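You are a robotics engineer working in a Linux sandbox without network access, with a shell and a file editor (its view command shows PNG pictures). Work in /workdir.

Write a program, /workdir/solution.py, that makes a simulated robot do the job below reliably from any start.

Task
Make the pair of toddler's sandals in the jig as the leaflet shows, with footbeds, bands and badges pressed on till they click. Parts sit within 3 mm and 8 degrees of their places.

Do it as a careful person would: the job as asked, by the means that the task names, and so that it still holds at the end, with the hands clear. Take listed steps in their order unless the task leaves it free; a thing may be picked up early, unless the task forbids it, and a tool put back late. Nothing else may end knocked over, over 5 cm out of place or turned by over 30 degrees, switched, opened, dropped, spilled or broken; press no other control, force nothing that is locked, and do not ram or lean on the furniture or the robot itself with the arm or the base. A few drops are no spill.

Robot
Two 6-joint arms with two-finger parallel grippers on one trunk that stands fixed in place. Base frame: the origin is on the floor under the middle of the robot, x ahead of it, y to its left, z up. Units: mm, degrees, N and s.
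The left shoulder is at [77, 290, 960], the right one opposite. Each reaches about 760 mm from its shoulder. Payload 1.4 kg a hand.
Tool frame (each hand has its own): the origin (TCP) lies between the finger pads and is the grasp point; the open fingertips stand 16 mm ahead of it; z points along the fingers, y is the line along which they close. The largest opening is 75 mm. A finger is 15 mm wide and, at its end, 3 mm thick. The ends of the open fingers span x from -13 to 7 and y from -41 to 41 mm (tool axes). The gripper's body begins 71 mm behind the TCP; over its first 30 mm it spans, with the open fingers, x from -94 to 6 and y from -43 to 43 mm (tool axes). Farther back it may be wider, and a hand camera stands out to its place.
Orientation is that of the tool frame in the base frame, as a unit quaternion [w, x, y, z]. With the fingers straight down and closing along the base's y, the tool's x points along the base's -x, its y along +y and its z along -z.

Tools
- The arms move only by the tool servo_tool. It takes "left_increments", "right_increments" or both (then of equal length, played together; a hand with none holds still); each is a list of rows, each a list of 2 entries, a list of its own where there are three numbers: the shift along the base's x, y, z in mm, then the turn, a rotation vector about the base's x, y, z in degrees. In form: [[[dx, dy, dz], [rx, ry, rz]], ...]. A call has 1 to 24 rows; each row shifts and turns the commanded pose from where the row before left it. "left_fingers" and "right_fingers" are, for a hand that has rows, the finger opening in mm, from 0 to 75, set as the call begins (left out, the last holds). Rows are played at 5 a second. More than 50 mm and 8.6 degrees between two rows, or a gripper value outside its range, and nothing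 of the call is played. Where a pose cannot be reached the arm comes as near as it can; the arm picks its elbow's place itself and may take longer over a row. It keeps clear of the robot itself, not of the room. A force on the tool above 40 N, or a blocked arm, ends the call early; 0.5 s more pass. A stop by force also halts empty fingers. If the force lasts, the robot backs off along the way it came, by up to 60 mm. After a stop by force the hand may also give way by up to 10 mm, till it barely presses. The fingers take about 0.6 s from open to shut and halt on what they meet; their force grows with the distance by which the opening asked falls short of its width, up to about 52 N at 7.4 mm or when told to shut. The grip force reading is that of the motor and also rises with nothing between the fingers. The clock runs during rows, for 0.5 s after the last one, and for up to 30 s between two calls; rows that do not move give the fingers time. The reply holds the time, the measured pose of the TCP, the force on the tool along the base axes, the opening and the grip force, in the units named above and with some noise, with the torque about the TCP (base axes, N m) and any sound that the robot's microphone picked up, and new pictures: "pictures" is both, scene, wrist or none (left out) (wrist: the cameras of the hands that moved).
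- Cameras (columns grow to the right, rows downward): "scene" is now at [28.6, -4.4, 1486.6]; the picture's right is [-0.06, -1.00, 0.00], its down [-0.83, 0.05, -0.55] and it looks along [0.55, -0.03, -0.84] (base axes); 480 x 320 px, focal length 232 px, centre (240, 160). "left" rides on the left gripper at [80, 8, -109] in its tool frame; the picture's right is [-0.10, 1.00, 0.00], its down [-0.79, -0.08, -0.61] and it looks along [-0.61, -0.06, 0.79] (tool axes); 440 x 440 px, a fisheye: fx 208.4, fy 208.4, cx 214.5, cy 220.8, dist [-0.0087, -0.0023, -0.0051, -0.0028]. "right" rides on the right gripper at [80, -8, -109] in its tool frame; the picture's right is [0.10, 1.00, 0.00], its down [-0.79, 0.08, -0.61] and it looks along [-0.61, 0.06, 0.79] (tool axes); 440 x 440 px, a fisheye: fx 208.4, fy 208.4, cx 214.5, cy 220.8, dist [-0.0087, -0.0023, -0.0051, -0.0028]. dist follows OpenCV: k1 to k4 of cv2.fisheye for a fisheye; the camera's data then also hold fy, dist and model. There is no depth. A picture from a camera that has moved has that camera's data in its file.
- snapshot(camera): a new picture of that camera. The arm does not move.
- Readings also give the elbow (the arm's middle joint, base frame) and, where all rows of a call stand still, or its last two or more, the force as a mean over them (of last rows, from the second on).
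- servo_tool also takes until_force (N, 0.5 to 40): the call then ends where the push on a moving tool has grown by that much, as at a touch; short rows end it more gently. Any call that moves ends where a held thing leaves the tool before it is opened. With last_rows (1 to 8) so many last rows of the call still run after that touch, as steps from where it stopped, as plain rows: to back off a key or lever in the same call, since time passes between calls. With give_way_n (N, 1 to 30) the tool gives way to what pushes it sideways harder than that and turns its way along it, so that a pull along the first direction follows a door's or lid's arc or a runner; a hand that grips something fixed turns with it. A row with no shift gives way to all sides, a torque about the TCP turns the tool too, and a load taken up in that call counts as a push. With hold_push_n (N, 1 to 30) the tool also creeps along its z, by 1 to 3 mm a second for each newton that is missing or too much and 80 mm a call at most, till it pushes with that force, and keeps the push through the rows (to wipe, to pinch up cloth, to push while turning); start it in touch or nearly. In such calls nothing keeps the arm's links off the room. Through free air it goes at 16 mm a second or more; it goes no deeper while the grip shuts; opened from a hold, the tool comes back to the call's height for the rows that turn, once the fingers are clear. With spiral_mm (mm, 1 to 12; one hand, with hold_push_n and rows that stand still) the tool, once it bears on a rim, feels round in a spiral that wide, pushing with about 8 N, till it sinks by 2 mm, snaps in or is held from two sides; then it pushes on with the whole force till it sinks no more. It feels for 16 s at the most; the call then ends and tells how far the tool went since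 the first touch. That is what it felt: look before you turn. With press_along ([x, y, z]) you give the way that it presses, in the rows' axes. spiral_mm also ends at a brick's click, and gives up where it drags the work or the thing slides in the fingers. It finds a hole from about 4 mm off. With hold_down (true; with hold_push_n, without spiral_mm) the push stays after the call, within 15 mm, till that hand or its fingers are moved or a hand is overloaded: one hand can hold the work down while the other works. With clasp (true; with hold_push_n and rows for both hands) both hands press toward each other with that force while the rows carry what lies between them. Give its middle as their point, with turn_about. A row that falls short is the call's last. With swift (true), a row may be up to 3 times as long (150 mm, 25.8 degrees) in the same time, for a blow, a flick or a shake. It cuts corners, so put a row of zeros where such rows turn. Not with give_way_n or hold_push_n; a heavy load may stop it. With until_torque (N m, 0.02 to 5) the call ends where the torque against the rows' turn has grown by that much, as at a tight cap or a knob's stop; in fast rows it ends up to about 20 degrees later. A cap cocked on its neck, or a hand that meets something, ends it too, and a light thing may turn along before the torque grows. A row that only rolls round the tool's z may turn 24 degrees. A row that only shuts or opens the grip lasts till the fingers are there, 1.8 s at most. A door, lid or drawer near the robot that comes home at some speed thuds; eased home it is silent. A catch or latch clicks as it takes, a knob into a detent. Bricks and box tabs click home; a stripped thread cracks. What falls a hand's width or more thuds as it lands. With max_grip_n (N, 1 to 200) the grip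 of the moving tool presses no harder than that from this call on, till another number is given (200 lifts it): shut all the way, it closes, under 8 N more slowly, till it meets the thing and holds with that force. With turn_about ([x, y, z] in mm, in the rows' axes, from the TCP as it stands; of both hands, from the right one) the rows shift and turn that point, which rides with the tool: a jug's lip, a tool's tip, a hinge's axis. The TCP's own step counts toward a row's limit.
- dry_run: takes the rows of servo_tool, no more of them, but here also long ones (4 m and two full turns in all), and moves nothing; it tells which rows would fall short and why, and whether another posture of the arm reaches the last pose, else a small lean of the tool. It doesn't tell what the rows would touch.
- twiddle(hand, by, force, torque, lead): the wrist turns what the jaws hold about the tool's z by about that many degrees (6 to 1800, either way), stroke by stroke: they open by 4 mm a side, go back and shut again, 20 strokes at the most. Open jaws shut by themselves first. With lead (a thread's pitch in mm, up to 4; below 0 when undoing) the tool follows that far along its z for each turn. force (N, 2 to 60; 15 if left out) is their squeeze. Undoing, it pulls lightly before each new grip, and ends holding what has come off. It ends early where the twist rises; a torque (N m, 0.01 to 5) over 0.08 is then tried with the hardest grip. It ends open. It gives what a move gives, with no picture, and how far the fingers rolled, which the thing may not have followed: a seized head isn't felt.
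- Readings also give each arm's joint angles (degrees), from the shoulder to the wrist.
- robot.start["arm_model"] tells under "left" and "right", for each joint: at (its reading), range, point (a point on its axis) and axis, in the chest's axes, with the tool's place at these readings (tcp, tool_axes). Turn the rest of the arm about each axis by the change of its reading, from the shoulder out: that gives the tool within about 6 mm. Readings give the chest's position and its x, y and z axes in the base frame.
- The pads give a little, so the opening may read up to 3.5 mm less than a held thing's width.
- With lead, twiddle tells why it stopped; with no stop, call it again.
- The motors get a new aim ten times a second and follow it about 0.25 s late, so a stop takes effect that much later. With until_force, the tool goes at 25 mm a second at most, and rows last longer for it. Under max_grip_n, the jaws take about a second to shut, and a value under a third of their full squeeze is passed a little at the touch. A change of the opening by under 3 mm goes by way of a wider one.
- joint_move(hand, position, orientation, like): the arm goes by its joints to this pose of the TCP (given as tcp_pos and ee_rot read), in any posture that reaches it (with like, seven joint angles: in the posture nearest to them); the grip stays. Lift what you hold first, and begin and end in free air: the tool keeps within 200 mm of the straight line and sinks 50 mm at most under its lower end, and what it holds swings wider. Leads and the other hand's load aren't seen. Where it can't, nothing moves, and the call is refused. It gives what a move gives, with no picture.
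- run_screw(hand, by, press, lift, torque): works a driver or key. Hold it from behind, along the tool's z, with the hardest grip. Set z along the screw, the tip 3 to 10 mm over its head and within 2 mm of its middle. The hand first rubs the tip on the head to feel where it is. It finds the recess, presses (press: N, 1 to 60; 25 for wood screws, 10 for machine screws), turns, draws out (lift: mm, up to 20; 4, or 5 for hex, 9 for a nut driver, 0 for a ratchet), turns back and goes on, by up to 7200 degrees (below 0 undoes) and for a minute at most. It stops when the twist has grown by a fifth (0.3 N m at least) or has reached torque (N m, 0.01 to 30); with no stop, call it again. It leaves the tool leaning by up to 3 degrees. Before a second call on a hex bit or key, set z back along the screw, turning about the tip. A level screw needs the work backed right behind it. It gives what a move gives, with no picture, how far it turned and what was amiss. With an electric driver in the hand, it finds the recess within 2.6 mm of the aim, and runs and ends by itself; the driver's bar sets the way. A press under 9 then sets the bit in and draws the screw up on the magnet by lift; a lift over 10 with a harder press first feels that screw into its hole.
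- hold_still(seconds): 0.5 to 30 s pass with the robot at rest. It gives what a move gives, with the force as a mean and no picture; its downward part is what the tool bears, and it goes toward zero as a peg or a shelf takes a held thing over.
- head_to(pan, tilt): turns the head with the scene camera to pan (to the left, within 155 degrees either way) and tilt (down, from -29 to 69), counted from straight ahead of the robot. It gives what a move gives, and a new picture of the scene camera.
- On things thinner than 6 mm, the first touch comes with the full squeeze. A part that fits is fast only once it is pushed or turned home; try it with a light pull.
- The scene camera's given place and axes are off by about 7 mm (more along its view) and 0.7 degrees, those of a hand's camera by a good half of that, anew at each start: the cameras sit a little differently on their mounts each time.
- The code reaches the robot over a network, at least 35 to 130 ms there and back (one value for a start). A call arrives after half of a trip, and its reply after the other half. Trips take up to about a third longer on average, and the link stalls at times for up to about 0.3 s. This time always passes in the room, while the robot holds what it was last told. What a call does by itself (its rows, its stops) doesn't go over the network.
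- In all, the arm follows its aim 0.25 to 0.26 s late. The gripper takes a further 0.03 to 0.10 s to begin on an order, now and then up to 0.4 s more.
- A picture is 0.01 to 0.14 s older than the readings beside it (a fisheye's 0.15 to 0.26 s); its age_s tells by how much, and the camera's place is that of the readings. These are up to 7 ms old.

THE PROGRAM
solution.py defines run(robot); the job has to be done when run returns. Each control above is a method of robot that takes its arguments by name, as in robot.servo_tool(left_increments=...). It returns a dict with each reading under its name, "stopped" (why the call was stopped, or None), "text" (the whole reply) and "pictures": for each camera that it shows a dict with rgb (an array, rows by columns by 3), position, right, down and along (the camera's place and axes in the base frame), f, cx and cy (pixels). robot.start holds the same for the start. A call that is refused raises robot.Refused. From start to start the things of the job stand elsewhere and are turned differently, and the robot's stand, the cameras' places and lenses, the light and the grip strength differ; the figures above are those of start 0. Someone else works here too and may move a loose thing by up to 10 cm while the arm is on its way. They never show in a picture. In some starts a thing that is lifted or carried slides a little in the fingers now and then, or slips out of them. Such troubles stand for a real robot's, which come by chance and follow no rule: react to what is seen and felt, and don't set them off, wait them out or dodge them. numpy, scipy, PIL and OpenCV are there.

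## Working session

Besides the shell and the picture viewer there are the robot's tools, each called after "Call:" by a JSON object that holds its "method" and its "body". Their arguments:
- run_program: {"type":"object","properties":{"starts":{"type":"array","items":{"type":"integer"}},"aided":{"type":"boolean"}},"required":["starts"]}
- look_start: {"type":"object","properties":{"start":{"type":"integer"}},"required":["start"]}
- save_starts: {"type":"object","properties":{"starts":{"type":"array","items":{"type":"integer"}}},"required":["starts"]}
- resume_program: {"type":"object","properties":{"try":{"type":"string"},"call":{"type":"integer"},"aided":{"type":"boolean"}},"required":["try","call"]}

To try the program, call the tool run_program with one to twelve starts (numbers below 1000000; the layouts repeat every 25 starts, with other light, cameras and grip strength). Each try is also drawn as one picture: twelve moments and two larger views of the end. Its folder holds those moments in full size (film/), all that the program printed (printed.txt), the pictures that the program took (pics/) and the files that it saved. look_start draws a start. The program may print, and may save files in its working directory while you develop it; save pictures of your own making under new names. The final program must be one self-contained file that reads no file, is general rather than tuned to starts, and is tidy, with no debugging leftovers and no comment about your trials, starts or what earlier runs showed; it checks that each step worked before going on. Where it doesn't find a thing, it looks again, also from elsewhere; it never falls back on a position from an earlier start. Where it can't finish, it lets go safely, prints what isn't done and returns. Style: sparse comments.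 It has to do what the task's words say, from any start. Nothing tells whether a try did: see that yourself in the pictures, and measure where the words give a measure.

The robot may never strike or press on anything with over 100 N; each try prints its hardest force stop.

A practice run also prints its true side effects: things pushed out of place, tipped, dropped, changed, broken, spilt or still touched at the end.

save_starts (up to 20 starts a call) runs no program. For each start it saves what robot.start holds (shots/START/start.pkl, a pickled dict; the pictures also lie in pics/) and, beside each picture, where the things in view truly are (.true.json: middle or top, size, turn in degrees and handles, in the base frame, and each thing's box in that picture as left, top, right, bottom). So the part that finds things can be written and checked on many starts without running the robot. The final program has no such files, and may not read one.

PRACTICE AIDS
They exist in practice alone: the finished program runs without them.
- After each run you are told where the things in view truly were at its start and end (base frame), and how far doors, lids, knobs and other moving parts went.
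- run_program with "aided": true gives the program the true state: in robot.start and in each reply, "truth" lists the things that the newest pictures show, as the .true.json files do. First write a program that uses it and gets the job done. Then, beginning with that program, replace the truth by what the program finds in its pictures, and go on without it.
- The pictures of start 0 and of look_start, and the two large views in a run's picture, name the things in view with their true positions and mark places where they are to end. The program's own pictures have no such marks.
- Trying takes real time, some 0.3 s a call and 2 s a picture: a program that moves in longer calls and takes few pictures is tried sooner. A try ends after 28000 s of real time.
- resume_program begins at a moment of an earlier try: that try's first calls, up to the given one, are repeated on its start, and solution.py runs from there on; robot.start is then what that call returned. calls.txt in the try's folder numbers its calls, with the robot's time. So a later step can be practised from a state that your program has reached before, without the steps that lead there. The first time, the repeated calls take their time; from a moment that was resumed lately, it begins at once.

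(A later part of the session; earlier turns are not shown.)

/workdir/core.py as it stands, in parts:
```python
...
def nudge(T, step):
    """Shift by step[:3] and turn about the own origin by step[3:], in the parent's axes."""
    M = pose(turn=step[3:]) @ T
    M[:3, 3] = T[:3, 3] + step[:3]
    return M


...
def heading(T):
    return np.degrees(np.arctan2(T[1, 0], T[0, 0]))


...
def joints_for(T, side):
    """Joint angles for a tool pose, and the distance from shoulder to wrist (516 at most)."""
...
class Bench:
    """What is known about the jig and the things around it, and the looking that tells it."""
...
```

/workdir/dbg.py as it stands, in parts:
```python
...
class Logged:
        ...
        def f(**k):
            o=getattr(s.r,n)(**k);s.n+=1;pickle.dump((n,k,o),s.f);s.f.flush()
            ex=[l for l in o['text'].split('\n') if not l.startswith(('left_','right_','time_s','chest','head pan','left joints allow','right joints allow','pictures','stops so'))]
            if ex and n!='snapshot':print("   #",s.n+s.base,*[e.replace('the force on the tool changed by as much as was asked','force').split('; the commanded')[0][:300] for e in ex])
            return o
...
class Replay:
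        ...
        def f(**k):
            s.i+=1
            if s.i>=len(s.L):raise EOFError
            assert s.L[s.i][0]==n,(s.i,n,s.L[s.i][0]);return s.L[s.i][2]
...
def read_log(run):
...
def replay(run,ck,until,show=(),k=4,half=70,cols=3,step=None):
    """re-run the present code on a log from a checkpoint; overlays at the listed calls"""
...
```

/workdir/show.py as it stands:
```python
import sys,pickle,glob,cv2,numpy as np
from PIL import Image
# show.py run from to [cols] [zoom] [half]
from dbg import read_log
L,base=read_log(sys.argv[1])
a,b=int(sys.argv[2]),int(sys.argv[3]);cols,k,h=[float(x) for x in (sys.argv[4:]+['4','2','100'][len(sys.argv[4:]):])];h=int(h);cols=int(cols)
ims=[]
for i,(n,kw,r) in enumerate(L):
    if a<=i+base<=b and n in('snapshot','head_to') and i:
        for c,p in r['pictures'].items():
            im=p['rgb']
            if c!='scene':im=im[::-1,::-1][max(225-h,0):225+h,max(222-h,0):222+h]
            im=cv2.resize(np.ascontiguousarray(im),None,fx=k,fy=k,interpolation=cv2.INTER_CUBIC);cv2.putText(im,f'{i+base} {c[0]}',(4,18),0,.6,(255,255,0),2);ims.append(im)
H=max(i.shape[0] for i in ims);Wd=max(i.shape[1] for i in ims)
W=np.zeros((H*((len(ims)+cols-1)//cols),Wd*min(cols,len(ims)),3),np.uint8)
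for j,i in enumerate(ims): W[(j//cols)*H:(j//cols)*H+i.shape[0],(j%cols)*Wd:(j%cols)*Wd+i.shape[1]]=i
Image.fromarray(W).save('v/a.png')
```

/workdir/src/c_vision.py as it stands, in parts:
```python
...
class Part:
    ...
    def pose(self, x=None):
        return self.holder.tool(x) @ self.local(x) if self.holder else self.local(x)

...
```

```bash
cd /workdir && for s in 25 29 48; do echo "=== $s"; cat runs/022_start$s/out.txt | cut -c1-260; done; for s in 28 31 37 40 42 45 46 47; do echo "=== $s"; grep -v -E "^(watch|refit|confirm|survey|apart|touch|grip|inspect|   #.*force$|   near|   miss|resight)" runs/022_start$s/out.txt | cut -c1-200 | grep -v "^   # .*snap" | tail -70; done
```

```text
=== 25
began 21:36:40 /workdir/runs/022_start25
   # 20 left hand out of reach, approached as far as the arm can: row 10 (row 10: the arm can't take that pose from this posture; short by 5.0 mm and 0.0 degrees)
Traceback (most recent call last):
  File "/workdir/exp.py", line 17, in run
    W=Worker(r);W.prepare()
                ~~~~~~~~~^^
  File "/workdir/core.py", line 1655, in prepare
    self.calibrate(arm)
    ~~~~~~~~~~~~~~^^^^^
  File "/workdir/core.py", line 1068, in calibrate
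    self.go(arm, T)
    ~~~~~~~^^^^^^^^
  File "/workdir/core.py", line 1006, in go
    arm.travel(T, rise, lambda P: self.inside(put(P, points)) > 15, **options)
    ~~~~~~~~~~^^^^^^^^^^^^^^^^^^^^^^^^^^^^^^^^^^^^^^^^^^^^^^^^^^^^^^^^^^^^^^^^
  File "/workdir/core.py", line 825, in travel
    raise Trouble(f'the {self.name} arm was stopped on its way: {stopped}')
core.Trouble: the left arm was stopped on its way: out of reach
ended 21:37:23 cpu 4.608720759
=== 29
began 21:37:23 /workdir/runs/022_start29
   # 21 left hand out of reach, approached as far as the arm can: row 11 (row 11: the arm can't take that pose from this posture; short by 24.0 mm and 8.0 degrees)
Traceback (most recent call last):
  File "/workdir/exp.py", line 17, in run
    W=Worker(r);W.prepare()
                ~~~~~~~~~^^
  File "/workdir/core.py", line 1655, in prepare
    self.calibrate(arm)
    ~~~~~~~~~~~~~~^^^^^
  File "/workdir/core.py", line 1068, in calibrate
    self.go(arm, T)
    ~~~~~~~^^^^^^^^
  File "/workdir/core.py", line 1006, in go
    arm.travel(T, rise, lambda P: self.inside(put(P, points)) > 15, **options)
    ~~~~~~~~~~^^^^^^^^^^^^^^^^^^^^^^^^^^^^^^^^^^^^^^^^^^^^^^^^^^^^^^^^^^^^^^^^
  File "/workdir/core.py", line 825, in travel
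    raise Trouble(f'the {self.name} arm was stopped on its way: {stopped}')
core.Trouble: the left arm was stopped on its way: out of reach
ended 21:38:31 cpu 12.736003586
=== 48
began 21:36:56 /workdir/runs/022_start48
   # 13 right hand out of reach, approached as far as the arm can: row 8 (row 8: joint 4 at its end (1 is at the shoulder); short by 19.0 mm and 1.0 degrees)
Traceback (most recent call last):
  File "/workdir/exp.py", line 17, in run
    W=Worker(r);W.prepare()
                ~~~~~~~~~^^
  File "/workdir/core.py", line 1655, in prepare
    self.calibrate(arm)
    ~~~~~~~~~~~~~~^^^^^
  File "/workdir/core.py", line 1068, in calibrate
    self.go(arm, T)
    ~~~~~~~^^^^^^^^
  File "/workdir/core.py", line 1006, in go
    arm.travel(T, rise, lambda P: self.inside(put(P, points)) > 15, **options)
    ~~~~~~~~~~^^^^^^^^^^^^^^^^^^^^^^^^^^^^^^^^^^^^^^^^^^^^^^^^^^^^^^^^^^^^^^^^
  File "/workdir/core.py", line 825, in travel
    raise Trouble(f'the {self.name} arm was stopped on its way: {stopped}')
core.Trouble: the right arm was stopped on its way: out of reach
ended 21:37:25 cpu 4.913486209
=== 28
began 21:36:59 /workdir/runs/022_start28
== checkpoint 46 left sole
plan left sole left 12 64.5 (array([464.47, 107.73, 740.  ]), np.float64(40.0))
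plan left sole right 20 64.5 False
== checkpoint 88 right sole
plan right sole right 12 64.5 False
== checkpoint 108 left light module
plan left light module left 20 30 False
== checkpoint 138 left squeaker
plan left squeaker left 12 16 False
== checkpoint 159 left heel cushion
plan left heel cushion left 34 26 False
the left heel cushion has been moved
plan left heel cushion left 34 26 False
== checkpoint 188 right light module
plan right light module right 12 30 False
== checkpoint 211 right squeaker
plan right squeaker right 12 16 False
== checkpoint 231 right heel cushion
plan right heel cushion right 12 26 False
== checkpoint 251 left footbed
plan left footbed left 12 64.5 False
== checkpoint 270 right footbed
plan right footbed right 12 64.5 False
== checkpoint 287 left low band
plan left low band left 20 69 False
== checkpoint 307 right low band
plan right low band right 12 69 False
== checkpoint 324 left high band
plan left high band left 28 60 False
== checkpoint 342 right high band
plan right high band right -5 60 False
== checkpoint 360 left star badge
plan left star badge right 4 21 False
== checkpoint 378 right flower badge
plan right flower badge right 4 21 False
== checkpoint 400 end
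ended 21:49:54 cpu 55.737684398
=== 31
began 21:36:39 /workdir/runs/022_start31
== checkpoint 46 left sole
plan left sole left 12 64.5 False
== checkpoint 71 right sole
plan right sole right 20 64.5 (array([ 459.19, -405.93,  740.  ]), np.float64(80.0))
plan right sole right 12 64.5 False
== checkpoint 113 left light module
plan left light module left 28 22 False
== checkpoint 137 left squeaker
plan left squeaker left 12 16 False
== checkpoint 162 left heel cushion
plan left heel cushion left 12 26 False
== checkpoint 185 right light module
plan right light module right 12 30 False
== checkpoint 208 right squeaker
plan right squeaker right 12 16 False
== checkpoint 229 right heel cushion
plan right heel cushion right 20 26 False
== checkpoint 250 left footbed
plan left footbed left 20 64.5 False
   # 259 stopped in row 10 (left hand): the held thing left the tool
the left arm was stopped on its way: stopped in row 10 (left hand): the held thing left the tool; the commanded pose is now the measured one
the left footbed slipped out
plan left footbed left 20 64.5 False
== checkpoint 280 right footbed
plan right footbed right 12 64.5 False
== checkpoint 302 left low band
plan left low band left 20 69 False
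== checkpoint 323 right low band
plan right low band right 12 69 False
== checkpoint 343 left high band
plan left high band left 12 60 False
== checkpoint 362 right high band
plan right high band right 12 60 False
   # 379 the right tool went since the first touch: [0.2, 0.7, 0.0]
== checkpoint 385 left star badge
plan left star badge left 20 21 False
== checkpoint 407 right flower badge
plan right flower badge right 12 21 False
== checkpoint 427 end
ended 21:51:28 cpu 57.034771779
=== 37
began 21:37:00 /workdir/runs/022_start37
== checkpoint 46 left sole
plan left sole left 12 64.5 False
== checkpoint 67 right sole
plan right sole right 12 64.5 (array([ 386.75, -292.82,  740.  ]), np.float64(80.0))
plan right sole right 12 64.5 False
== checkpoint 105 left light module
plan left light module left 40 30 False
== checkpoint 130 left squeaker
plan left squeaker left 12 16 False
== checkpoint 153 left heel cushion
plan left heel cushion left 28 26 False
== checkpoint 175 right light module
plan right light module right 20 22 False
== checkpoint 201 right squeaker
plan right squeaker right 20 16 False
== checkpoint 222 right heel cushion
plan right heel cushion right 20 26 False
== checkpoint 247 left footbed
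plan left footbed left 12 64.5 False
== checkpoint 266 right footbed
plan right footbed right 12 64.5 False
== checkpoint 288 left low band
plan left low band left 20 69 False
== checkpoint 313 right low band
plan right low band right 12 69 False
== checkpoint 338 left high band
plan left high band left 12 60 False
== checkpoint 362 right high band
the right high band is not in sight
the right high band is not in sight
the right high band is not in sight
the right high band is not in sight
the right high band is not in sight
GAVE UP the right high band could not be fitted
== checkpoint 451 end
ended 21:50:55 cpu 60.832395704
=== 40
began 21:36:39 /workdir/runs/022_start40
== checkpoint 46 left sole
plan left sole left 12 64.5 False
the left sole has been moved
plan left sole left 12 64.5 False
== checkpoint 74 right sole
plan right sole right 12 64.5 False
== checkpoint 93 left light module
plan left light module left 20 30 False
== checkpoint 115 left squeaker
plan left squeaker left 40 16 False
== checkpoint 136 left heel cushion
plan left heel cushion left 12 26 False
== checkpoint 157 right light module
plan right light module right 12 30 False
the right light module sits badly in the fingers
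plan right light module right 12 22 False
== checkpoint 209 right squeaker
plan right squeaker right 12 16 False
== checkpoint 229 right heel cushion
plan right heel cushion right 12 26 False
== checkpoint 250 left footbed
plan left footbed left 12 64.5 False
== checkpoint 267 right footbed
plan right footbed right 12 64.5 False
== checkpoint 285 left low band
plan left low band right 28 69 False
== checkpoint 304 right low band
plan right low band right 12 69 False
== checkpoint 325 left high band
plan left high band left 12 28 (array([321.25,  44.94, 740.  ]), np.float64(59.99999999999999))
plan left high band right 20 60 False
== checkpoint 359 right high band
plan right high band right 20 60 False
== checkpoint 383 left star badge
plan left star badge left 20 21 False
== checkpoint 404 right flower badge
plan right flower badge right 4 21 False
== checkpoint 427 end
ended 21:51:25 cpu 60.520557103
=== 42
began 21:37:23 /workdir/runs/022_start42
== checkpoint 47 left sole
plan left sole left 20 64.5 (array([ 275.59, -140.43,  740.  ]), np.float64(80.0))
plan left sole right 12 64.5 False
== checkpoint 88 right sole
plan right sole right 12 64.5 (array([ 305.06, -170.94,  740.  ]), np.float64(-59.99999999999999))
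plan right sole left 12 64.5 False
== checkpoint 132 left light module
plan left light module left 20 30 False
== checkpoint 155 left squeaker
plan left squeaker left 12 16 False
== checkpoint 177 left heel cushion
plan left heel cushion left 12 26 False
== checkpoint 196 right light module
plan right light module right 20 30 False
== checkpoint 225 right squeaker
plan right squeaker right 12 16 False
== checkpoint 245 right heel cushion
plan right heel cushion right 12 26 False
== checkpoint 266 left footbed
plan left footbed left 12 64.5 False
== checkpoint 285 right footbed
plan right footbed right 12 64.5 False
== checkpoint 303 left low band
plan left low band left 12 69 False
the left low band has been moved
plan left low band left 12 69 False
   # 325 the left tool went since the first touch: [-0.1, 1.1, -0.1]
== checkpoint 338 right low band
plan right low band right 12 69 False
== checkpoint 358 left high band
plan left high band left 4 60 False
== checkpoint 377 right high band
plan right high band right 34 60 False
== checkpoint 398 left star badge
plan left star badge left 4 21 False
== checkpoint 417 right flower badge
plan right flower badge right 4 21 False
== checkpoint 439 end
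ended 21:51:31 cpu 61.39242732
=== 45
began 21:36:59 /workdir/runs/022_start45
== checkpoint 47 left sole
plan left sole left 20 64.5 False
== checkpoint 69 right sole
plan right sole right 12 64.5 False
== checkpoint 89 left light module
plan left light module left 12 30 False
   # 110 the left tool went since the first touch: [0.1, 0.2, -0.2]
== checkpoint 114 left squeaker
plan left squeaker left 12 16 False
== checkpoint 135 left heel cushion
plan left heel cushion left 12 26 False
== checkpoint 157 right light module
plan right light module right 20 30 False
== checkpoint 180 right squeaker
plan right squeaker right 12 16 False
== checkpoint 201 right heel cushion
plan right heel cushion right 12 26 False
== checkpoint 220 left footbed
plan left footbed left 12 64.5 False
== checkpoint 239 right footbed
plan right footbed right 20 64.5 (array([ 405.23, -151.19,  740.  ]), np.float64(-59.99999999999999))
plan right footbed left 20 64.5 False
== checkpoint 278 left low band
the left low band is not in sight
the left low band is not in sight
the left low band is not in sight
the left low band is not in sight
the left low band is not in sight
GAVE UP the left low band could not be fitted
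== checkpoint 367 end
ended 21:49:46 cpu 52.46969726
=== 46
began 21:37:16 /workdir/runs/022_start46
== checkpoint 47 left sole
plan left sole left 12 64.5 False
== checkpoint 67 right sole
plan right sole right 12 64.5 (array([ 383.84, -172.19,  740.  ]), np.float64(-59.99999999999999))
plan right sole left 20 64.5 False
== checkpoint 106 left light module
plan left light module left 20 30 False
== checkpoint 126 left squeaker
plan left squeaker left 28 16 False
== checkpoint 147 left heel cushion
plan left heel cushion left 20 26 False
== checkpoint 168 right light module
plan right light module right 20 30 False
== checkpoint 192 right squeaker
plan right squeaker right 12 16 False
== checkpoint 215 right heel cushion
plan right heel cushion right 12 26 False
the right heel cushion has been moved
the right heel cushion is out of reach
the right heel cushion is out of reach
the right heel cushion is out of reach
the right heel cushion is out of reach
the right heel cushion is out of reach
the right heel cushion is out of reach
the right heel cushion is out of reach
the right heel cushion is out of reach
the right heel cushion is out of reach
the right heel cushion is out of reach
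the right heel cushion is out of reach
GAVE UP the right heel cushion could not be fitted
== checkpoint 220 end
ended 21:45:41 cpu 75.985605481
=== 47
began 21:36:40 /workdir/runs/022_start47
== checkpoint 47 left sole
plan left sole left 20 64.5 False
== checkpoint 70 right sole
plan right sole right 28 64.5 (array([ 559.88, -271.42,  740.  ]), np.float64(100.0))
the right sole has been moved
plan right sole right 12 64.5 (array([ 529.89, -271.94,  740.  ]), np.float64(-80.00000000000003))
the right sole has been moved
plan right sole right 12 64.5 (array([ 529.89, -271.94,  740.  ]), np.float64(-80.00000000000003))
plan right sole right 12 64.5 False
== checkpoint 119 left light module
plan left light module left 34 30 False
== checkpoint 141 left squeaker
plan left squeaker left 20 16 False
== checkpoint 161 left heel cushion
plan left heel cushion left 12 26 False
== checkpoint 182 right light module
plan right light module right 28 30 False
the right light module is not where it was
plan right light module right 28 30 False
the right light module is not where it was
plan right light module right 28 30 False
the right light module is not where it was
plan right light module right 28 30 False
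the right light module is not where it was
plan right light module right 28 30 False
== checkpoint 234 right squeaker
plan right squeaker right 20 16 False
== checkpoint 258 right heel cushion
plan right heel cushion right 12 26 False
== checkpoint 285 left footbed
plan left footbed left 20 64.5 False
   # 302 the left tool went since the first touch: [1.1, 0.5, -0.5]
   # 320 the left tool went since the first touch: [0.3, 0.0, 0.1]
pressed left footbed [-5.4  1.3  9. ] 0
pressed left footbed [-8.8  3.9 17.1] 1
== checkpoint 336 right footbed
plan right footbed right 34 64.5 False
== checkpoint 360 left low band
plan left low band left 34 69 False
== checkpoint 379 right low band
plan right low band right 28 69 False
== checkpoint 401 left high band
plan left high band left 34 60 False
== checkpoint 420 right high band
plan right high band right 28 60 False
== checkpoint 448 left star badge
plan left star badge left 28 21 False
== checkpoint 470 right flower badge
plan right flower badge right 20 21 False
== checkpoint 491 end
ended 21:53:01 cpu 64.902668784
```

```bash
cd /workdir && cat > t22.py <<'E'
from dbg import *
run,n=sys.argv[1],int(sys.argv[2])
L,base=read_log(run)
nm,k,o=L[n-base];a='left' if 'left_increments' in k else 'right';side=1 if a=='left' else -1
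j=n-base-1
while L[j][0]!='servo_tool' and j>0:j-=1
p=L[j][2];w,x,y,z=p[a+'_ee_rot'];T=pose(p[a+'_tcp_pos'],np.degrees(Rotation.from_quat([x,y,z,w]).as_rotvec()))
print(joints_for(T,side),T[:3,3])
for r in k[a+'_increments']:
    T=nudge(T,np.r_[r[0],r[1]]);print(*joints_for(T,side),T[:3,3])
print(o['text'][:600])
E
python3 t22.py 022_25 20; python3 t22.py 022_29 21; python3 t22.py 022_48 13
```

```text
(array([33.09, 38.37, 76.01, 29.29, 89.51, -0.27]), np.float64(441.97728840657186)) [510.7   4.9 900.9]
[35.83 43.86 66.76 35.73 95.89  7.59] 462.04212470719705 [512.59 -12.86 896.29]
[ 38.66  49.6   57.1   42.41 102.52  15.75] 479.7725128818476 [511.91 -30.37 891.39]
[ 41.59  55.54  47.1   49.34 109.35  24.18] 494.5537468852284 [508.4  -47.01 886.35]
[ 44.58  61.63  36.84  56.44 116.35  32.8 ] 505.8125829625141 [502.1  -62.05 881.44]
[ 47.22  60.71  39.95  56.79 122.17  40.1 ] 502.827160908876 [487.2  -66.54 877.62]
[ 48.89  62.67  37.2   59.23 126.06  44.91] 505.4863947516878 [481.68 -72.56 875.45]
[ 50.02  63.67  35.98  60.55 128.67  48.13] 506.5750633739261 [477.63 -76.13 874.17]
[ 50.8   64.23  35.4   61.35 130.48  50.39] 507.0679377114396 [474.65 -78.41 873.42]
[ 51.29  64.47  35.18  61.81 131.62  51.79] 507.2560355485736 [472.72 -79.7  873.41]
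[ 51.56  75.37  13.76  72.46 132.28  52.45] 519.8365555611068 [480.01 -90.79 873.63]
[ 51.56  75.37  13.76  72.46 132.28  52.45] 519.8365555611068 [480.01 -90.79 873.63]
[ 51.56  75.37  13.76  72.46 132.28  52.45] 519.8365555611068 [480.01 -90.79 873.63]
time_s: 50.4
left_tcp_pos: [478.1, -88.9, 872.5]
left_ee_rot: [0.373, -0.063, 0.92, 0.099]
left_force: [-1.5, 2.2, -0.2]
left_torque: [0.02, 0.02, -0.03]
left_width: 75.1
left_gripper_force: 0.0
left_joint angles: [51.6, 72.5, 0.0, 19.7, 69.0, 132.1, 52.2]
left_elbow: [229.1, 87.0, 1039.0]
left hand out of reach, approached as far as the arm can: row 10 (row 10: the arm can't take that pose from this posture; short by 5.0 mm and 0.0 degrees)
right_tcp_pos: [235.3, -518.7, 1021.5]
right_ee_rot: [0.07, 0.376, 0.923, -0.032]
right_force: [-0.8, 0.7, 0.2]
right_torque: [-0.02, 0.02, -0.01]
right_w
(array([28.89, 42.97, 59.07, 61.82, 89.45, -0.51]), np.float64(476.42290061199924)) [476.7  68.7 917.7]
[30.76 46.12 56.47 62.7  88.88 -5.14] 480.8202651755773 [473.8   54.51 904.6 ]
[ 33.19  48.96  53.33  63.14  88.67 -10.74] 485.7786836345322 [472.34  35.45 896.18]
[ 35.62  51.81  50.2   63.59  88.46 -16.33] 490.37226295576613 [469.87  16.06 887.43]
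[ 38.05  54.65  47.07  64.03  88.25 -21.92] 494.5971521314131 [466.32  -3.62 878.34]
[ 40.48  57.5   43.94  64.47  88.04 -27.51] 498.4532226659309 [461.59 -23.52 868.96]
[ 42.91  60.34  40.81  64.91  87.83 -33.1 ] 501.9346811460872 [455.62 -43.58 859.3 ]
[ 45.34  63.27  36.8   66.13  87.63 -38.69] 505.8425397714389 [448.37 -63.71 852.4 ]
[ 47.76  66.9   29.63  69.83  87.42 -44.29] 511.3030948522447 [439.8  -83.77 853.18]
[ 50.18  73.73  15.9   76.88  87.21 -49.89] 516.1501075607064 [ 429.8  -103.7   853.91]
[ 52.6   74.88  13.76  78.01  87.01 -55.49] 520.3701479458999 [ 418.31 -123.38  854.59]
[ 55.03  74.97  13.76  78.06  86.81 -61.09] 523.9548114153316 [ 405.3  -142.67  855.23]
[ 57.45  75.06  13.76  78.12  86.61 -66.68] 526.8966136268549 [ 390.75 -161.44  855.81]
[ 59.83  75.13  13.76  78.18  86.41 -72.2 ] 529.1595715597705 [ 374.88 -179.29  856.34]
[ 61.63  75.18  13.76  78.23  86.26 -76.34] 530.4417010169269 [ 362.   -192.16  856.7 ]
[ 62.83  75.21  13.76  78.27  86.17 -79.11] 531.0975432277388 [ 352.9  -200.5   856.93]
[ 63.63  75.23  13.76  78.3   86.1  -80.98] 531.44863512188 [ 346.58 -205.96  857.08]
[ 64.12  73.36  13.76  80.2   86.06 -82.17] 539.1369983609375 [ 343.76 -211.48  876.12]
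[ 64.14  74.43  13.76  79.1   86.09 -82.16] 577.5803382122739 [ 361.04 -247.46  876.77]
[ 64.17  75.37  13.76  78.15  86.13 -82.15] 616.2013741850632 [ 378.32 -283.45  877.42]
[ 64.18  76.2   13.76  77.3   86.16 -82.14] 654.9686730979652 [ 395.6  -319.43  878.07]
[ 64.2   76.93  13.76  76.54  86.19 -82.13] 693.8577194257341 [ 412.88 -355.42  878.72]
[ 64.21  77.59  13.76  75.87  86.22 -82.13] 732.8491316274808 [ 430.16 -391.4   879.37]
[ 64.23  78.18  13.76  75.26  86.25 -82.13] 771.927397725913 [ 447.43 -427.39  880.02]
[ 64.24  78.71  13.76  74.7   86.28 -82.13] 811.0799636743114 [ 464.71 -463.37  880.67]
time_s: 57.6
left_tcp_pos: [415.3, -122.0, 853.5]
left_ee_rot: [0.121, 0.802, 0.584, -0.02]
left_force: [-1.9, 2.4, 0.3]
left_torque: [0.01, -0.02, 0.0]
left_width: 75.0
left_gripper_force: 0.0
left_joint angles: [52.9, 71.4, 0.0, 21.0, 73.7, 87.5, -54.8]
left_elbow: [223.1, 84.9, 1044.0]
left hand out of reach, approached as far as the arm can: row 11 (row 11: the arm can't take that pose from this posture; short by 24.0 mm and 8.0 degrees)
right_tcp_pos: [205.6, -508.1, 1023.2]
right_ee_rot: [0.068, 0.407, 0.91, -0.031]
right_force: [1.1, -0.1, -1.1]
right_torque: [-0.05, -0.01, -0.01]
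right
(array([ 36.45,  10.76, 130.88,   3.78, 105.75,  27.53]), np.float64(269.46283175092975)) [374.6 -99.4 845.1]
[ 35.77  18.24 117.11  14.92 105.75  32.49] 320.2515407228438 [401.32 -81.74 851.39]
[ 35.15  26.13 101.06  28.7  105.38  38.95] 373.6185583994279 [425.84 -63.67 862.11]
[ 34.52  33.94  85.25  42.29 104.99  45.34] 419.0451617505784 [444.87 -50.83 871.91]
[ 33.87  41.53  69.92  55.59 104.61  51.67] 455.5122797659345 [457.56 -43.47 880.34]
[ 33.21  48.67  55.53  68.36 104.24  57.94] 482.3396624059773 [463.33 -41.63 887.07]
[ 32.55  54.57  43.7   79.79 103.87  64.18] 498.7253610637056 [461.44 -45.44 891.73]
[ 31.97  52.33  47.59  82.5  103.58  69.06] 493.922495736791 [445.19 -58.56 893.82]
[ 32.08  69.27  13.76 100.45 103.49  70.42] 523.6866842858092 [466.04 -43.68 901.3 ]
[ 32.08  69.27  13.76 100.45 103.49  70.42] 523.6866842858092 [466.04 -43.68 901.3 ]
[ 32.08  69.27  13.76 100.45 103.49  70.42] 523.6866842858092 [466.04 -43.68 901.3 ]
time_s: 32.3
left_tcp_pos: [270.8, 354.5, 1021.5]
left_ee_rot: [0.074, -0.085, 0.994, 0.01]
left_force: [0.5, 0.1, -0.1]
left_torque: [-0.01, 0.0, 0.02]
left_width: 74.9
left_gripper_force: 0.0
left_joint angles: [-13.8, -9.3, 0.0, 102.7, 78.0, 89.8, -4.1]
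left_elbow: [38.0, 294.8, 1221.1]
right_tcp_pos: [449.9, -56.7, 893.7]
right_ee_rot: [0.071, 0.316, 0.94, -0.106]
right_force: [5.3, 3.7, 0.7]
right_torque: [-0.03, -0.01, 0.04]
right_width: 74.9
right_gripper_force: 0.1
right_joint angles: [32.0, 58.0, 0.0, 37.3, 89.0, 104.1, 69.7]
right_elbow: [267.1, -170.9, 1100.2]
right hand out of reac
```

```bash
cd /workdir && for s in 37 45; do grep -E "^survey" runs/022_start$s/out.txt | head -18; grep -c . runs/022_start$s/out.txt; done; cat tab.py; python3 tab.py 12 20 2>/dev/null | head -60
```

```text
survey right footbed 0.96 [ 524.02 -355.81  740.  ] 0.0
survey left footbed 0.95 [469.29 282.07 740.  ] -3.0
survey left sole 0.94 [520.91 137.64 740.  ] -1.0
survey left star badge 0.94 [318.72 -84.27 751.  ] 2.0
survey right heel cushion 0.94 [ 597.56 -479.98  740.  ] 0.0
survey left heel cushion 0.94 [641.53 337.84 740.  ] 0.0
survey right sole 0.92 [ 473.6  -249.99  740.  ] 175.0
survey left high band 0.91 [529.6  384.92 740.  ] 15.0
survey right low band 0.9 [ 319.84 -204.1   740.  ] 141.0
survey right flower badge 0.9 [316.44 -25.63 751.  ] -175.0
survey left light module 0.87 [653.05 286.22 739.7 ] 45.0
survey right light module 0.85 [ 612.78 -282.76  739.7 ] 121.0
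survey right squeaker 0.79 [ 571.51 -435.02  740.  ] 0.0
survey left low band 0.79 [296.78 241.88 740.  ] 143.0
survey left squeaker 0.77 [313.18 366.32 740.  ] 0.0
270
survey left star badge 1.1 [333.58  25.36 751.  ] 74.0
survey left footbed 0.95 [515.86 377.58 740.  ] 2.0
survey right footbed 0.95 [ 626.18 -311.06  740.  ] -160.0
survey left heel cushion 0.94 [521.93 297.64 740.  ] 0.0
survey left sole 0.94 [593.45 508.46 740.  ] 18.0
survey right heel cushion 0.93 [ 356.72 -187.84  740.  ] 0.0
survey right flower badge 0.92 [331.29  85.88 751.  ] -58.0
survey right sole 0.92 [ 584.07 -136.24  740.  ] 20.0
survey left high band 0.88 [397.14 214.4  740.  ] 155.0
survey right low band 0.88 [ 460.13 -373.93  740.  ] 177.0
survey left squeaker 0.87 [377.6  471.89 740.  ] 0.0
survey right light module 0.85 [ 449.43 -267.04  739.7 ] 35.0
survey right high band 0.78 [301.78 352.32 740.  ] 113.0
survey left light module 0.76 [312.83 274.35 739.7 ] -10.0
survey right squeaker 0.72 [ 314.86 -326.05  740.  ] 0.0
223
import json,pickle,glob,numpy as np
import sys
def things(s):
    out={}
    for c in ['scene','left','right']:
        for t in json.load(open(f'/workdir/shots/{s}/pics/000_{c}.true.json'))['things']:
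            out[(t['name'],tuple(t['centre']))]=t
    return list(out.values())
if __name__=='__main__':
    for s in list(range(27))+[50]:
        T=things(s)
        ab={'left sandal sole':'LS','right sandal sole':'RS','heel cushion':'hc','squeaker':'sq','light module':'lm','left sandal footbed':'LF','right sandal footbed':'RF','orange low sandal band':'OL','teal high sandal band':'TH','teal low sandal band':'TL','orange high sandal band':'OH','yellow star badge':'YS','purple flower badge':'PF'}
        print(s,len(T),' '.join(f"{ab.get(t['name'],t['name'])}({t['centre'][0]:.0f},{t['centre'][1]:.0f},{t['yaw']:.0f})" for t in T), set(t['foot_top_z'][0] for t in T), set(t['tilt'] for t in T))
0 16 LS(569,181,168) hc(512,305,174) sq(522,436,86) lm(494,354,108) RS(646,-227,-88) hc(618,-489,21) sq(480,-554,-153) lm(494,-264,-105) LF(772,322,175) OL(415,266,-148) TH(404,137,52) YS(415,-81,-90) RF(639,-360,-117) TL(476,-439,18) OH(405,-235,75) PF(415,-20,-90) {740.0, 751.0} {0}
1 16 LS(513,429,102) hc(443,563,20) sq(637,397,-105) lm(679,683,120) RS(504,45,-90) hc(389,-223,87) sq(588,118,-4) lm(361,35,-86) LF(600,555,-86) OL(315,561,150) TH(293,390,-54) YS(315,219,-90) RF(408,-87,-102) TL(325,116,-51) OH(650,-54,-56) PF(315,280,-90) {740.0, 751.0} {0}
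2 16 LS(468,232,-85) hc(548,502,-72) sq(260,288,-100) lm(433,500,-66) RS(502,-167,64) hc(248,-322,178) sq(265,-123,127) lm(288,-74,-94) LF(443,390,-106) OL(315,497,-176) TH(244,342,-11) YS(265,19,-90) RF(527,-328,113) TL(282,205,15) OH(267,-387,-153) PF(265,80,-90) {740.0, 751.0} {0}
3 16 LS(493,107,91) hc(654,280,176) sq(509,358,-180) lm(373,282,-67) RS(500,-294,-83) hc(283,-420,2) sq(356,-370,-104) lm(350,-444,-102) LF(509,225,-96) OL(295,234,-46) TH(295,368,-20) YS(265,-131,-90) RF(522,-439,-117) TL(327,-285,139) OH(238,-225,-72) PF(265,-70,-90) {740.0, 751.0} {0}
4 16 LS(496,248,-89) hc(488,502,16) sq(438,518,-66) lm(604,354,117) RS(421,-128,-95) hc(585,-405,-98) sq(624,-341,-93) lm(339,-208,179) LF(484,373,-92) OL(338,287,158) TH(305,419,-136) YS(315,19,-90) RF(508,-241,-93) TL(329,-349,6) OH(509,-409,-47) PF(315,80,-90) {740.0, 751.0} {0}
5 16 LS(735,394,88) hc(486,382,-8) sq(391,232,-13) lm(375,400,103) RS(534,-196,-87) hc(364,-323,77) sq(368,-427,-30) lm(336,-227,-26) LF(574,271,96) OL(376,155,137) TH(495,160,115) YS(365,-31,-90) RF(600,-325,-88) TL(423,-446,110) OH(573,-439,-139) PF(365,30,-90) {740.0, 751.0} {0}
6 16 LS(559,166,-81) hc(476,296,12) sq(420,361,44) lm(342,392,52) RS(534,-437,78) hc(613,-265,-127) sq(493,-520,170) lm(380,-322,100) LF(640,301,-77) OL(345,126,147) TH(367,205,53) YS(315,-81,-90) RF(495,-267,-147) TL(297,-407,100) OH(307,-296,39) PF(315,-20,-90) {740.0, 751.0} {0}
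7 16 LS(206,135,8) hc(255,284,-93) sq(416,252,-61) lm(344,71,-38) RS(345,-291,97) hc(489,-499,-88) sq(584,-438,-9) lm(533,-353,-83) LF(388,155,98) OL(537,-57,83) TH(240,355,124) YS(215,-131,-90) RF(342,-428,-84) TL(223,-542,139) OH(202,-267,-59) PF(215,-70,-90) {740.0, 751.0} {0}
8 16 LS(532,149,-93) hc(679,67,138) sq(431,276,59) lm(352,311,-22) RS(512,-229,-89) hc(387,-217,144) sq(341,-447,-29) lm(508,-419,44) LF(616,279,-115) OL(392,132,-172) TH(653,409,66) YS(365,-81,-90) RF(569,-334,85) TL(664,-512,-178) OH(409,-375,-132) PF(365,-20,-90) {740.0, 751.0} {0}
9 16 LS(415,137,-94) hc(246,144,59) sq(297,-3,83) lm(285,200,70) RS(415,-311,96) hc(518,-520,138) sq(299,-248,-153) lm(264,-197,156) LF(620,258,-178) OL(338,324,104) TH(419,326,57) YS(265,-131,-90) RF(548,-438,-93) TL(241,-308,91) OH(275,-432,138) PF(265,-70,-90) {740.0, 751.0} {0}
10 16 LS(444,189,128) hc(668,391,-151) sq(238,163,78) lm(479,413,55) RS(449,-226,-105) hc(294,-436,-88) sq(255,-358,22) lm(310,-125,138) LF(323,404,-83) OL(311,234,-104) TH(537,358,-113) YS(265,-31,-90) RF(672,-364,-11) TL(291,-260,135) OH(372,-385,-131) PF(265,30,-90) {740.0, 751.0} {0}
11 16 LS(577,197,88) hc(348,77,175) sq(489,403,-141) lm(560,447,-83) RS(432,-189,103) hc(417,-465,-42) sq(553,-392,-96) lm(731,-330,90) LF(516,315,-88) OL(349,383,-159) TH(419,201,-67) YS(365,-31,-90) RF(533,-304,-91) TL(326,-329,81) OH(717,-391,-156) PF(365,30,-90) {740.0, 751.0} {0}
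12 15 LS(515,138,-92) hc(646,335,46) sq(317,369,131) RS(468,-253,86) hc(588,-478,38) sq(562,-433,-156) lm(606,-283,29) LF(464,284,-95) OL(300,248,-128) TH(536,384,108) YS(315,-81,-90) RF(511,-353,-90) TL(314,-200,48) OH(307,-357,-35) PF(315,-20,-90) {740.0, 751.0} {0}
13 16 LS(571,123,84) hc(407,327,106) sq(425,405,-37) lm(302,322,-80) RS(560,-213,-85) hc(418,-411,-23) sq(478,-407,33) lm(366,-414,32) LF(574,266,-73) OL(523,375,164) TH(275,390,-96) YS(315,-81,-90) RF(539,-325,-84) TL(301,-223,-4) OH(381,-334,66) PF(315,-20,-90) {740.0, 751.0} {0}
14 16 LS(505,72,109) hc(454,385,173) sq(600,164,16) lm(264,7,-155) RS(493,-298,95) hc(344,-415,113) sq(236,-294,115) lm(357,-300,-87) LF(432,235,-73) OL(297,163,-71) TH(273,268,-108) YS(265,-131,-90) RF(522,-412,-89) TL(258,-446,47) OH(487,-524,74) PF(265,-70,-90) {740.0, 751.0} {0}
15 15 LS(362,263,-175) hc(516,386,33) lm(536,183,-16) RS(444,-251,-86) hc(408,-473,-129) sq(323,-178,-162) lm(588,-244,-117) LF(523,265,-91) OL(458,100,-37) TH(273,137,-70) YS(315,-81,-90) RF(511,-353,-90) TL(302,-351,76) OH(584,-455,18) PF(315,-20,-90) {740.0, 751.0} {0, 3}
16 16 LS(231,72,179) hc(257,284,-3) sq(305,33,-76) RS(458,-286,-88) hc(554,-534,-64) sq(329,-426,-21) lm(312,-259,4) LF(502,197,-98) OL(524,83,41) TH(291,218,8) YS(265,-131,-90) RF(493,-443,-87) TL(357,-534,-79) OH(254,-234,66) PF(265,-70,-90) leaflet(683,-100,-93) {740.0, 751.0} {0}
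17 16 LS(459,198,94) hc(311,355,-1) sq(308,450,80) lm(583,452,88) RS(465,-201,83) hc(469,-444,145) sq(307,-364,129) lm(602,-328,70) LF(512,324,-105) OL(288,130,-118) TH(247,263,-84) YS(265,-31,-90) RF(450,-311,-92) TL(366,-457,-96) OH(657,-417,55) PF(265,30,-90) {740.0, 751.0} {0}
18 16 LS(467,67,100) hc(658,145,-65) sq(332,111,70) lm(633,342,-71) RS(481,-310,92) hc(466,-430,0) sq(350,-447,83) lm(318,-366,29) LF(470,249,-75) OL(347,381,-177) TH(295,260,99) YS(265,-131,-90) RF(646,-444,76) TL(289,-230,58) OH(237,-350,-12) PF(265,-70,-90) {740.0, 751.0} {0}
19 16 LS(501,125,-90) hc(491,412,148) sq(322,210,-87) lm(296,41,31) RS(529,-240,-94) hc(374,-373,102) sq(400,-417,-70) lm(353,-316,-25) LF(547,282,-90) OL(632,184,-100) TH(308,122,-83) YS(315,-81,-90) RF(557,-360,-89) TL(340,-215,5) OH(325,-432,32) PF(315,-20,-90) {740.0, 751.0} {0}
20 16 LS(582,485,-74) hc(513,282,-18) sq(374,458,155) lm(302,266,-102) RS(555,-152,-72) hc(330,-195,117) sq(284,-329,-23) lm(418,-276,126) LF(503,361,-90) OL(294,350,24) TH(386,203,-115) YS(315,19,-90) RF(601,-322,108) TL(428,-382,-100) OH(281,167,-61) PF(315,80,-90) {740.0, 751.0} {0, 3}
21 16 LS(521,234,-92) hc(585,384,-151) sq(590,430,5) lm(358,312,113) RS(515,-124,67) hc(554,-436,78) sq(298,-87,-119) lm(309,-241,54) LF(474,394,-163) OL(332,143,66) TH(312,478,160) YS(315,19,-90) RF(507,-280,-88) TL(346,-318,27) PF(315,80,-90) leaflet(757,90,-93) {740.0, 751.0} {0}
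22 16 LS(577,198,-95) hc(350,295,94) sq(406,232,-168) lm(342,468,-89) RS(602,-206,53) hc(428,-393,52) sq(386,-197,-121) lm(345,-443,156) LF(520,353,-89) OL(352,157,69) TH(525,478,-24) YS(365,-31,-90) RF(693,-358,-81) TL(399,-288,-5) OH(575,-463,15) PF(365,30,-90) {740.0, 751.0} {0}
23 16 LS(490,135,-95) hc(565,418,-164) sq(358,262,48) lm(436,302,69) RS(506,-249,-85) hc(308,-319,-45) sq(478,-433,151) lm(552,-476,124) LF(573,289,98) OL(333,121,-30) TH(291,283,66) YS(315,-81,-90) RF(510,-363,-88) TL(333,-246,-74) OH(369,-405,-138) PF(315,-20,-90) {740.0, 751.0} {0}
24 15 LS(555,141,-81) sq(486,229,-3) lm(449,389,-120) RS(621,-214,102) hc(453,-452,-1) sq(400,-330,-119) lm(388,-475,144) LF(606,288,-72) OL(401,197,111) TH(574,427,-142) YS(415,-81,-90) RF(598,-417,-164) TL(407,-201,-146) OH(736,-431,-44) PF(415,-20,-90) {740.0, 751.0} {0}
25 16 LS(569,181,168) hc(512,305,174) sq(522,436,86) lm(494,354,108) RS(646,-227,-88) hc(618,-489,21) sq(480,-554,-153) lm(494,-264,-105) LF(772,322,175) OL(415,266,-148) TH(404,137,52) YS(415,-81,-90) RF(639,-360,-117) TL(476,-439,18) OH(405,-235,75) PF(415,-20,-90) {740.0, 751.0} {0}
26 16 LS(513,429,102) hc(443,563,20) lm(679,683,120) RS(504,45,-90) hc(389,-223,87) sq(588,118,-4) lm(361,35,-86) LF(600,555,-86) OL(315,561,150) TH(293,390,-54) YS(315,219,-90) RF(408,-87,-102) TL(325,116,-51) OH(650,-54,-56) PF(315,280,-90) sealer handle(330,-300,-90) {740.0, 751.0} {0}
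50 16 LS(569,181,168) hc(512,305,174) sq(522,436,86) lm(494,354,108) RS(646,-227,-88) hc(618,-489,21) sq(480,-554,-153) lm(494,-264,-105) LF(772,322,175) OL(415,266,-148) TH(404,137,52) YS(415,-81,-90) RF(639,-360,-117) TL(476,-439,18) OH(405,-235,75) PF(415,-20,-90) {740.0, 751.0} {0}
```

```bash
cd /workdir && cat > t23.py <<'E'
from dbg import *
run=sys.argv[1];until=int(sys.argv[2])
tr=core.track
def spy(arm,view,parts,*a,**k):
    o=tr(arm,view,parts,*a,**k);x=arm.belief.x
    print(arm.name,arm.robot.i,[round(v or 0,2) for v in o.values()],'stand',x[arm.stand],'zero',x[arm.zero],'mount',x[arm.mount]);return o
core.track=spy
try:W,last,L,base=replay(run,0,until,[int(x) for x in sys.argv[3].split(',')] if len(sys.argv)>3 else [],2,200,3);print(W.jig[:3,3],heading(W.jig))
except Trouble as e:print(e)
E
python3 t23.py 022_29 21; python3 show.py 022_29 0 21 4 1 220
```

```text
right 6 [] stand [0. 0. 0. 0. 0. 0.] zero [0. 0. 0. 0. 0. 0.] mount [-5.79  0.56  0.07 -0.24 -0.15 -0.03]
right 6 [np.float64(1.0)] stand [20.3   3.3   0.33 -0.12 -0.29  2.09] zero [ 0.38 -0.34 -0.12 -0.1   0.65 -0.47] mount [-5.79  0.57  0.07 -0.24 -0.15 -0.03]
right 6 [0, np.float64(0.96)] stand [20.54  3.42 -0.05 -0.07 -0.34  2.04] zero [ 0.37 -0.42 -0.1  -0.03  0.63 -0.53] mount [-5.79  0.56  0.07 -0.24 -0.15 -0.03]
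right 8 [] stand [20.61  3.44  0.08 -0.08 -0.33  2.04] zero [ 0.38 -0.41 -0.09 -0.01  0.62 -0.53] mount [-5.71  0.6   0.17 -0.22 -0.2  -0.02]
right 8 [np.float64(0.96)] stand [19.48  3.96  4.78 -0.31 -0.7   1.34] zero [-0.15  0.2  -0.15 -0.18 -0.24 -1.57] mount [-5.63  0.58  0.19 -0.22 -0.24 -0.03]
right 8 [np.float64(1.0), 0] stand [18.26  4.38  5.32 -0.25 -0.61  1.39] zero [-0.19  0.31 -0.15 -0.29 -0.12 -1.61] mount [-5.62  0.57  0.2  -0.23 -0.25 -0.03]
right 10 [np.float64(0.99)] stand [18.71  4.82  5.13 -0.12 -0.55  1.37] zero [-0.12  0.29 -0.01 -0.28 -0.   -1.58] mount [-5.59  0.61  0.19 -0.22 -0.27 -0.02]
right 10 [0, np.float64(0.93)] stand [18.59  5.02  4.16 -0.16 -0.53  1.42] zero [-0.14  0.2  -0.06 -0.16 -0.   -1.57] mount [-5.57  0.63  0.18 -0.22 -0.28 -0.  ]
right 12 [np.float64(0.98)] stand [18.81  4.8   6.41 -0.15 -0.6   1.36] zero [-0.19  0.47 -0.02 -0.43 -0.1  -1.59] mount [-5.53  0.62  0.18 -0.22 -0.3  -0.  ]
right 12 [0, np.float64(1.0)] stand [19.16  4.67  6.45 -0.15 -0.58  1.34] zero [-0.14  0.41  0.07 -0.47 -0.08 -1.57] mount [-5.53  0.63  0.2  -0.22 -0.3  -0.  ]
right 14 [np.float64(1.0)] stand [19.44  4.86  5.45 -0.14 -0.45  1.26] zero [-0.12  0.19  0.27 -0.49 -0.05 -1.62] mount [-5.53  0.56  0.2  -0.24 -0.3  -0.02]
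right 14 [0, np.float64(1.0)] stand [19.03  5.18  5.13 -0.12 -0.44  1.32] zero [-0.16  0.18  0.23 -0.43 -0.03 -1.63] mount [-5.52  0.59  0.22 -0.23 -0.31 -0.01]
right 16 [np.float64(1.0)] stand [18.04  5.92  3.72 -0.07 -0.49  1.33] zero [-0.23  0.12  0.08 -0.21  0.   -1.7 ] mount [-5.51  0.54  0.23 -0.25 -0.31 -0.03]
right 16 [0, 0] stand [18.02  5.83  3.59 -0.08 -0.48  1.35] zero [-0.22  0.11  0.07 -0.21  0.   -1.69] mount [-5.48  0.59  0.23 -0.23 -0.33 -0.01]
left 20 [] stand [0. 0. 0. 0. 0. 0.] zero [0. 0. 0. 0. 0. 0.] mount [-1.97  0.58  2.17  0.05  0.18  0.03]
left 20 [0] stand [-1516.47  -250.42     0.       0.       0.      83.  ] zero [0. 0. 0. 0. 0. 0.] mount [-1.97  0.58  2.17  0.05  0.18  0.03]
left 20 [0, 0] stand [-1516.47  -250.42     0.       0.       0.      83.  ] zero [0. 0. 0. 0. 0. 0.] mount [-1.97  0.58  2.17  0.05  0.18  0.03]
the left arm was stopped on its way: out of reach
```

View /workdir/v/a.png

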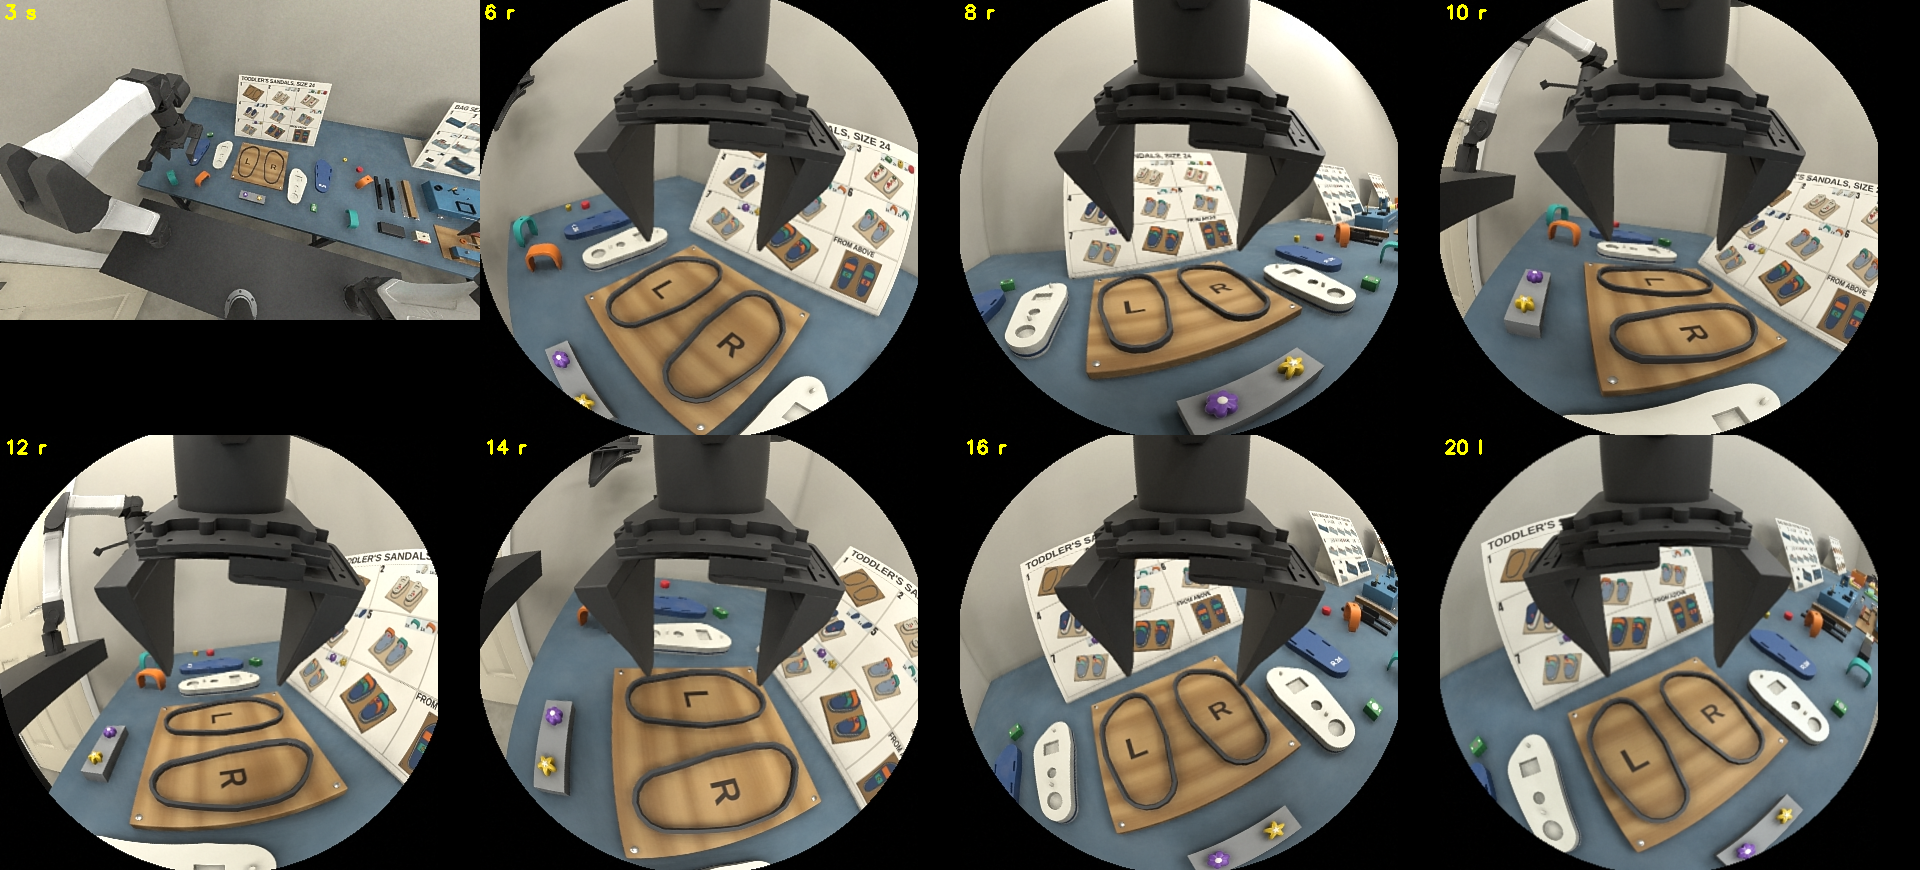

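```bash
cd /workdir && python3 show.py 022_37 30 46 4 1 220 && cp v/a.png v/b.png && python3 show.py 022_45 30 47 4 1 220; cat > t24.py <<'E'
from dbg import *
run=sys.argv[1];until=int(sys.argv[2]);cols=sys.argv[3].split(',')
s=Bench.sightings
def spy(W,arm,view,*a):
    o=s(W,arm,view,*a)
    print(arm.robot.i,[(f.shape.colour,int(f.shape.height),round(f.score,2),round(f.weight,2),f.T[:2,3].round()) for f in o if f.shape.colour in cols]);return o
Bench.sightings=spy
core.say=lambda *a:0
replay(run,0,until)
E
python3 t24.py 022_37 47 orange | sed 's/np.float64//g;s/array//g'; python3 t24.py 022_45 48 orange | sed 's/np.float64//g;s/array//g'
```

```text
31 []
33 []
35 []
37 [('orange', 58, (0.82), (0.58), ([296., 242.])), ('orange', 46, (0.83), (0.75), ([297., 242.])), ('orange', 46, (0.54), (0.01), ([ 369., -387.]))]
40 [('orange', 58, (0.66), (0.4), ([296., 242.])), ('orange', 46, (0.78), (0.39), ([296., 249.]))]
42 []
44 []
46 []
32 [('orange', 58, (0.8), (0.0), ([291., 177.])), ('orange', 46, (0.76), (0.0), ([292., 175.])), ('orange', 46, (0.53), (1.5), ([301., 362.]))]
34 []
36 []
38 [('orange', 58, (0.82), (1.33), ([302., 352.])), ('orange', 46, (0.89), (1.32), ([302., 356.]))]
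40 []
43 []
45 []
47 []
```

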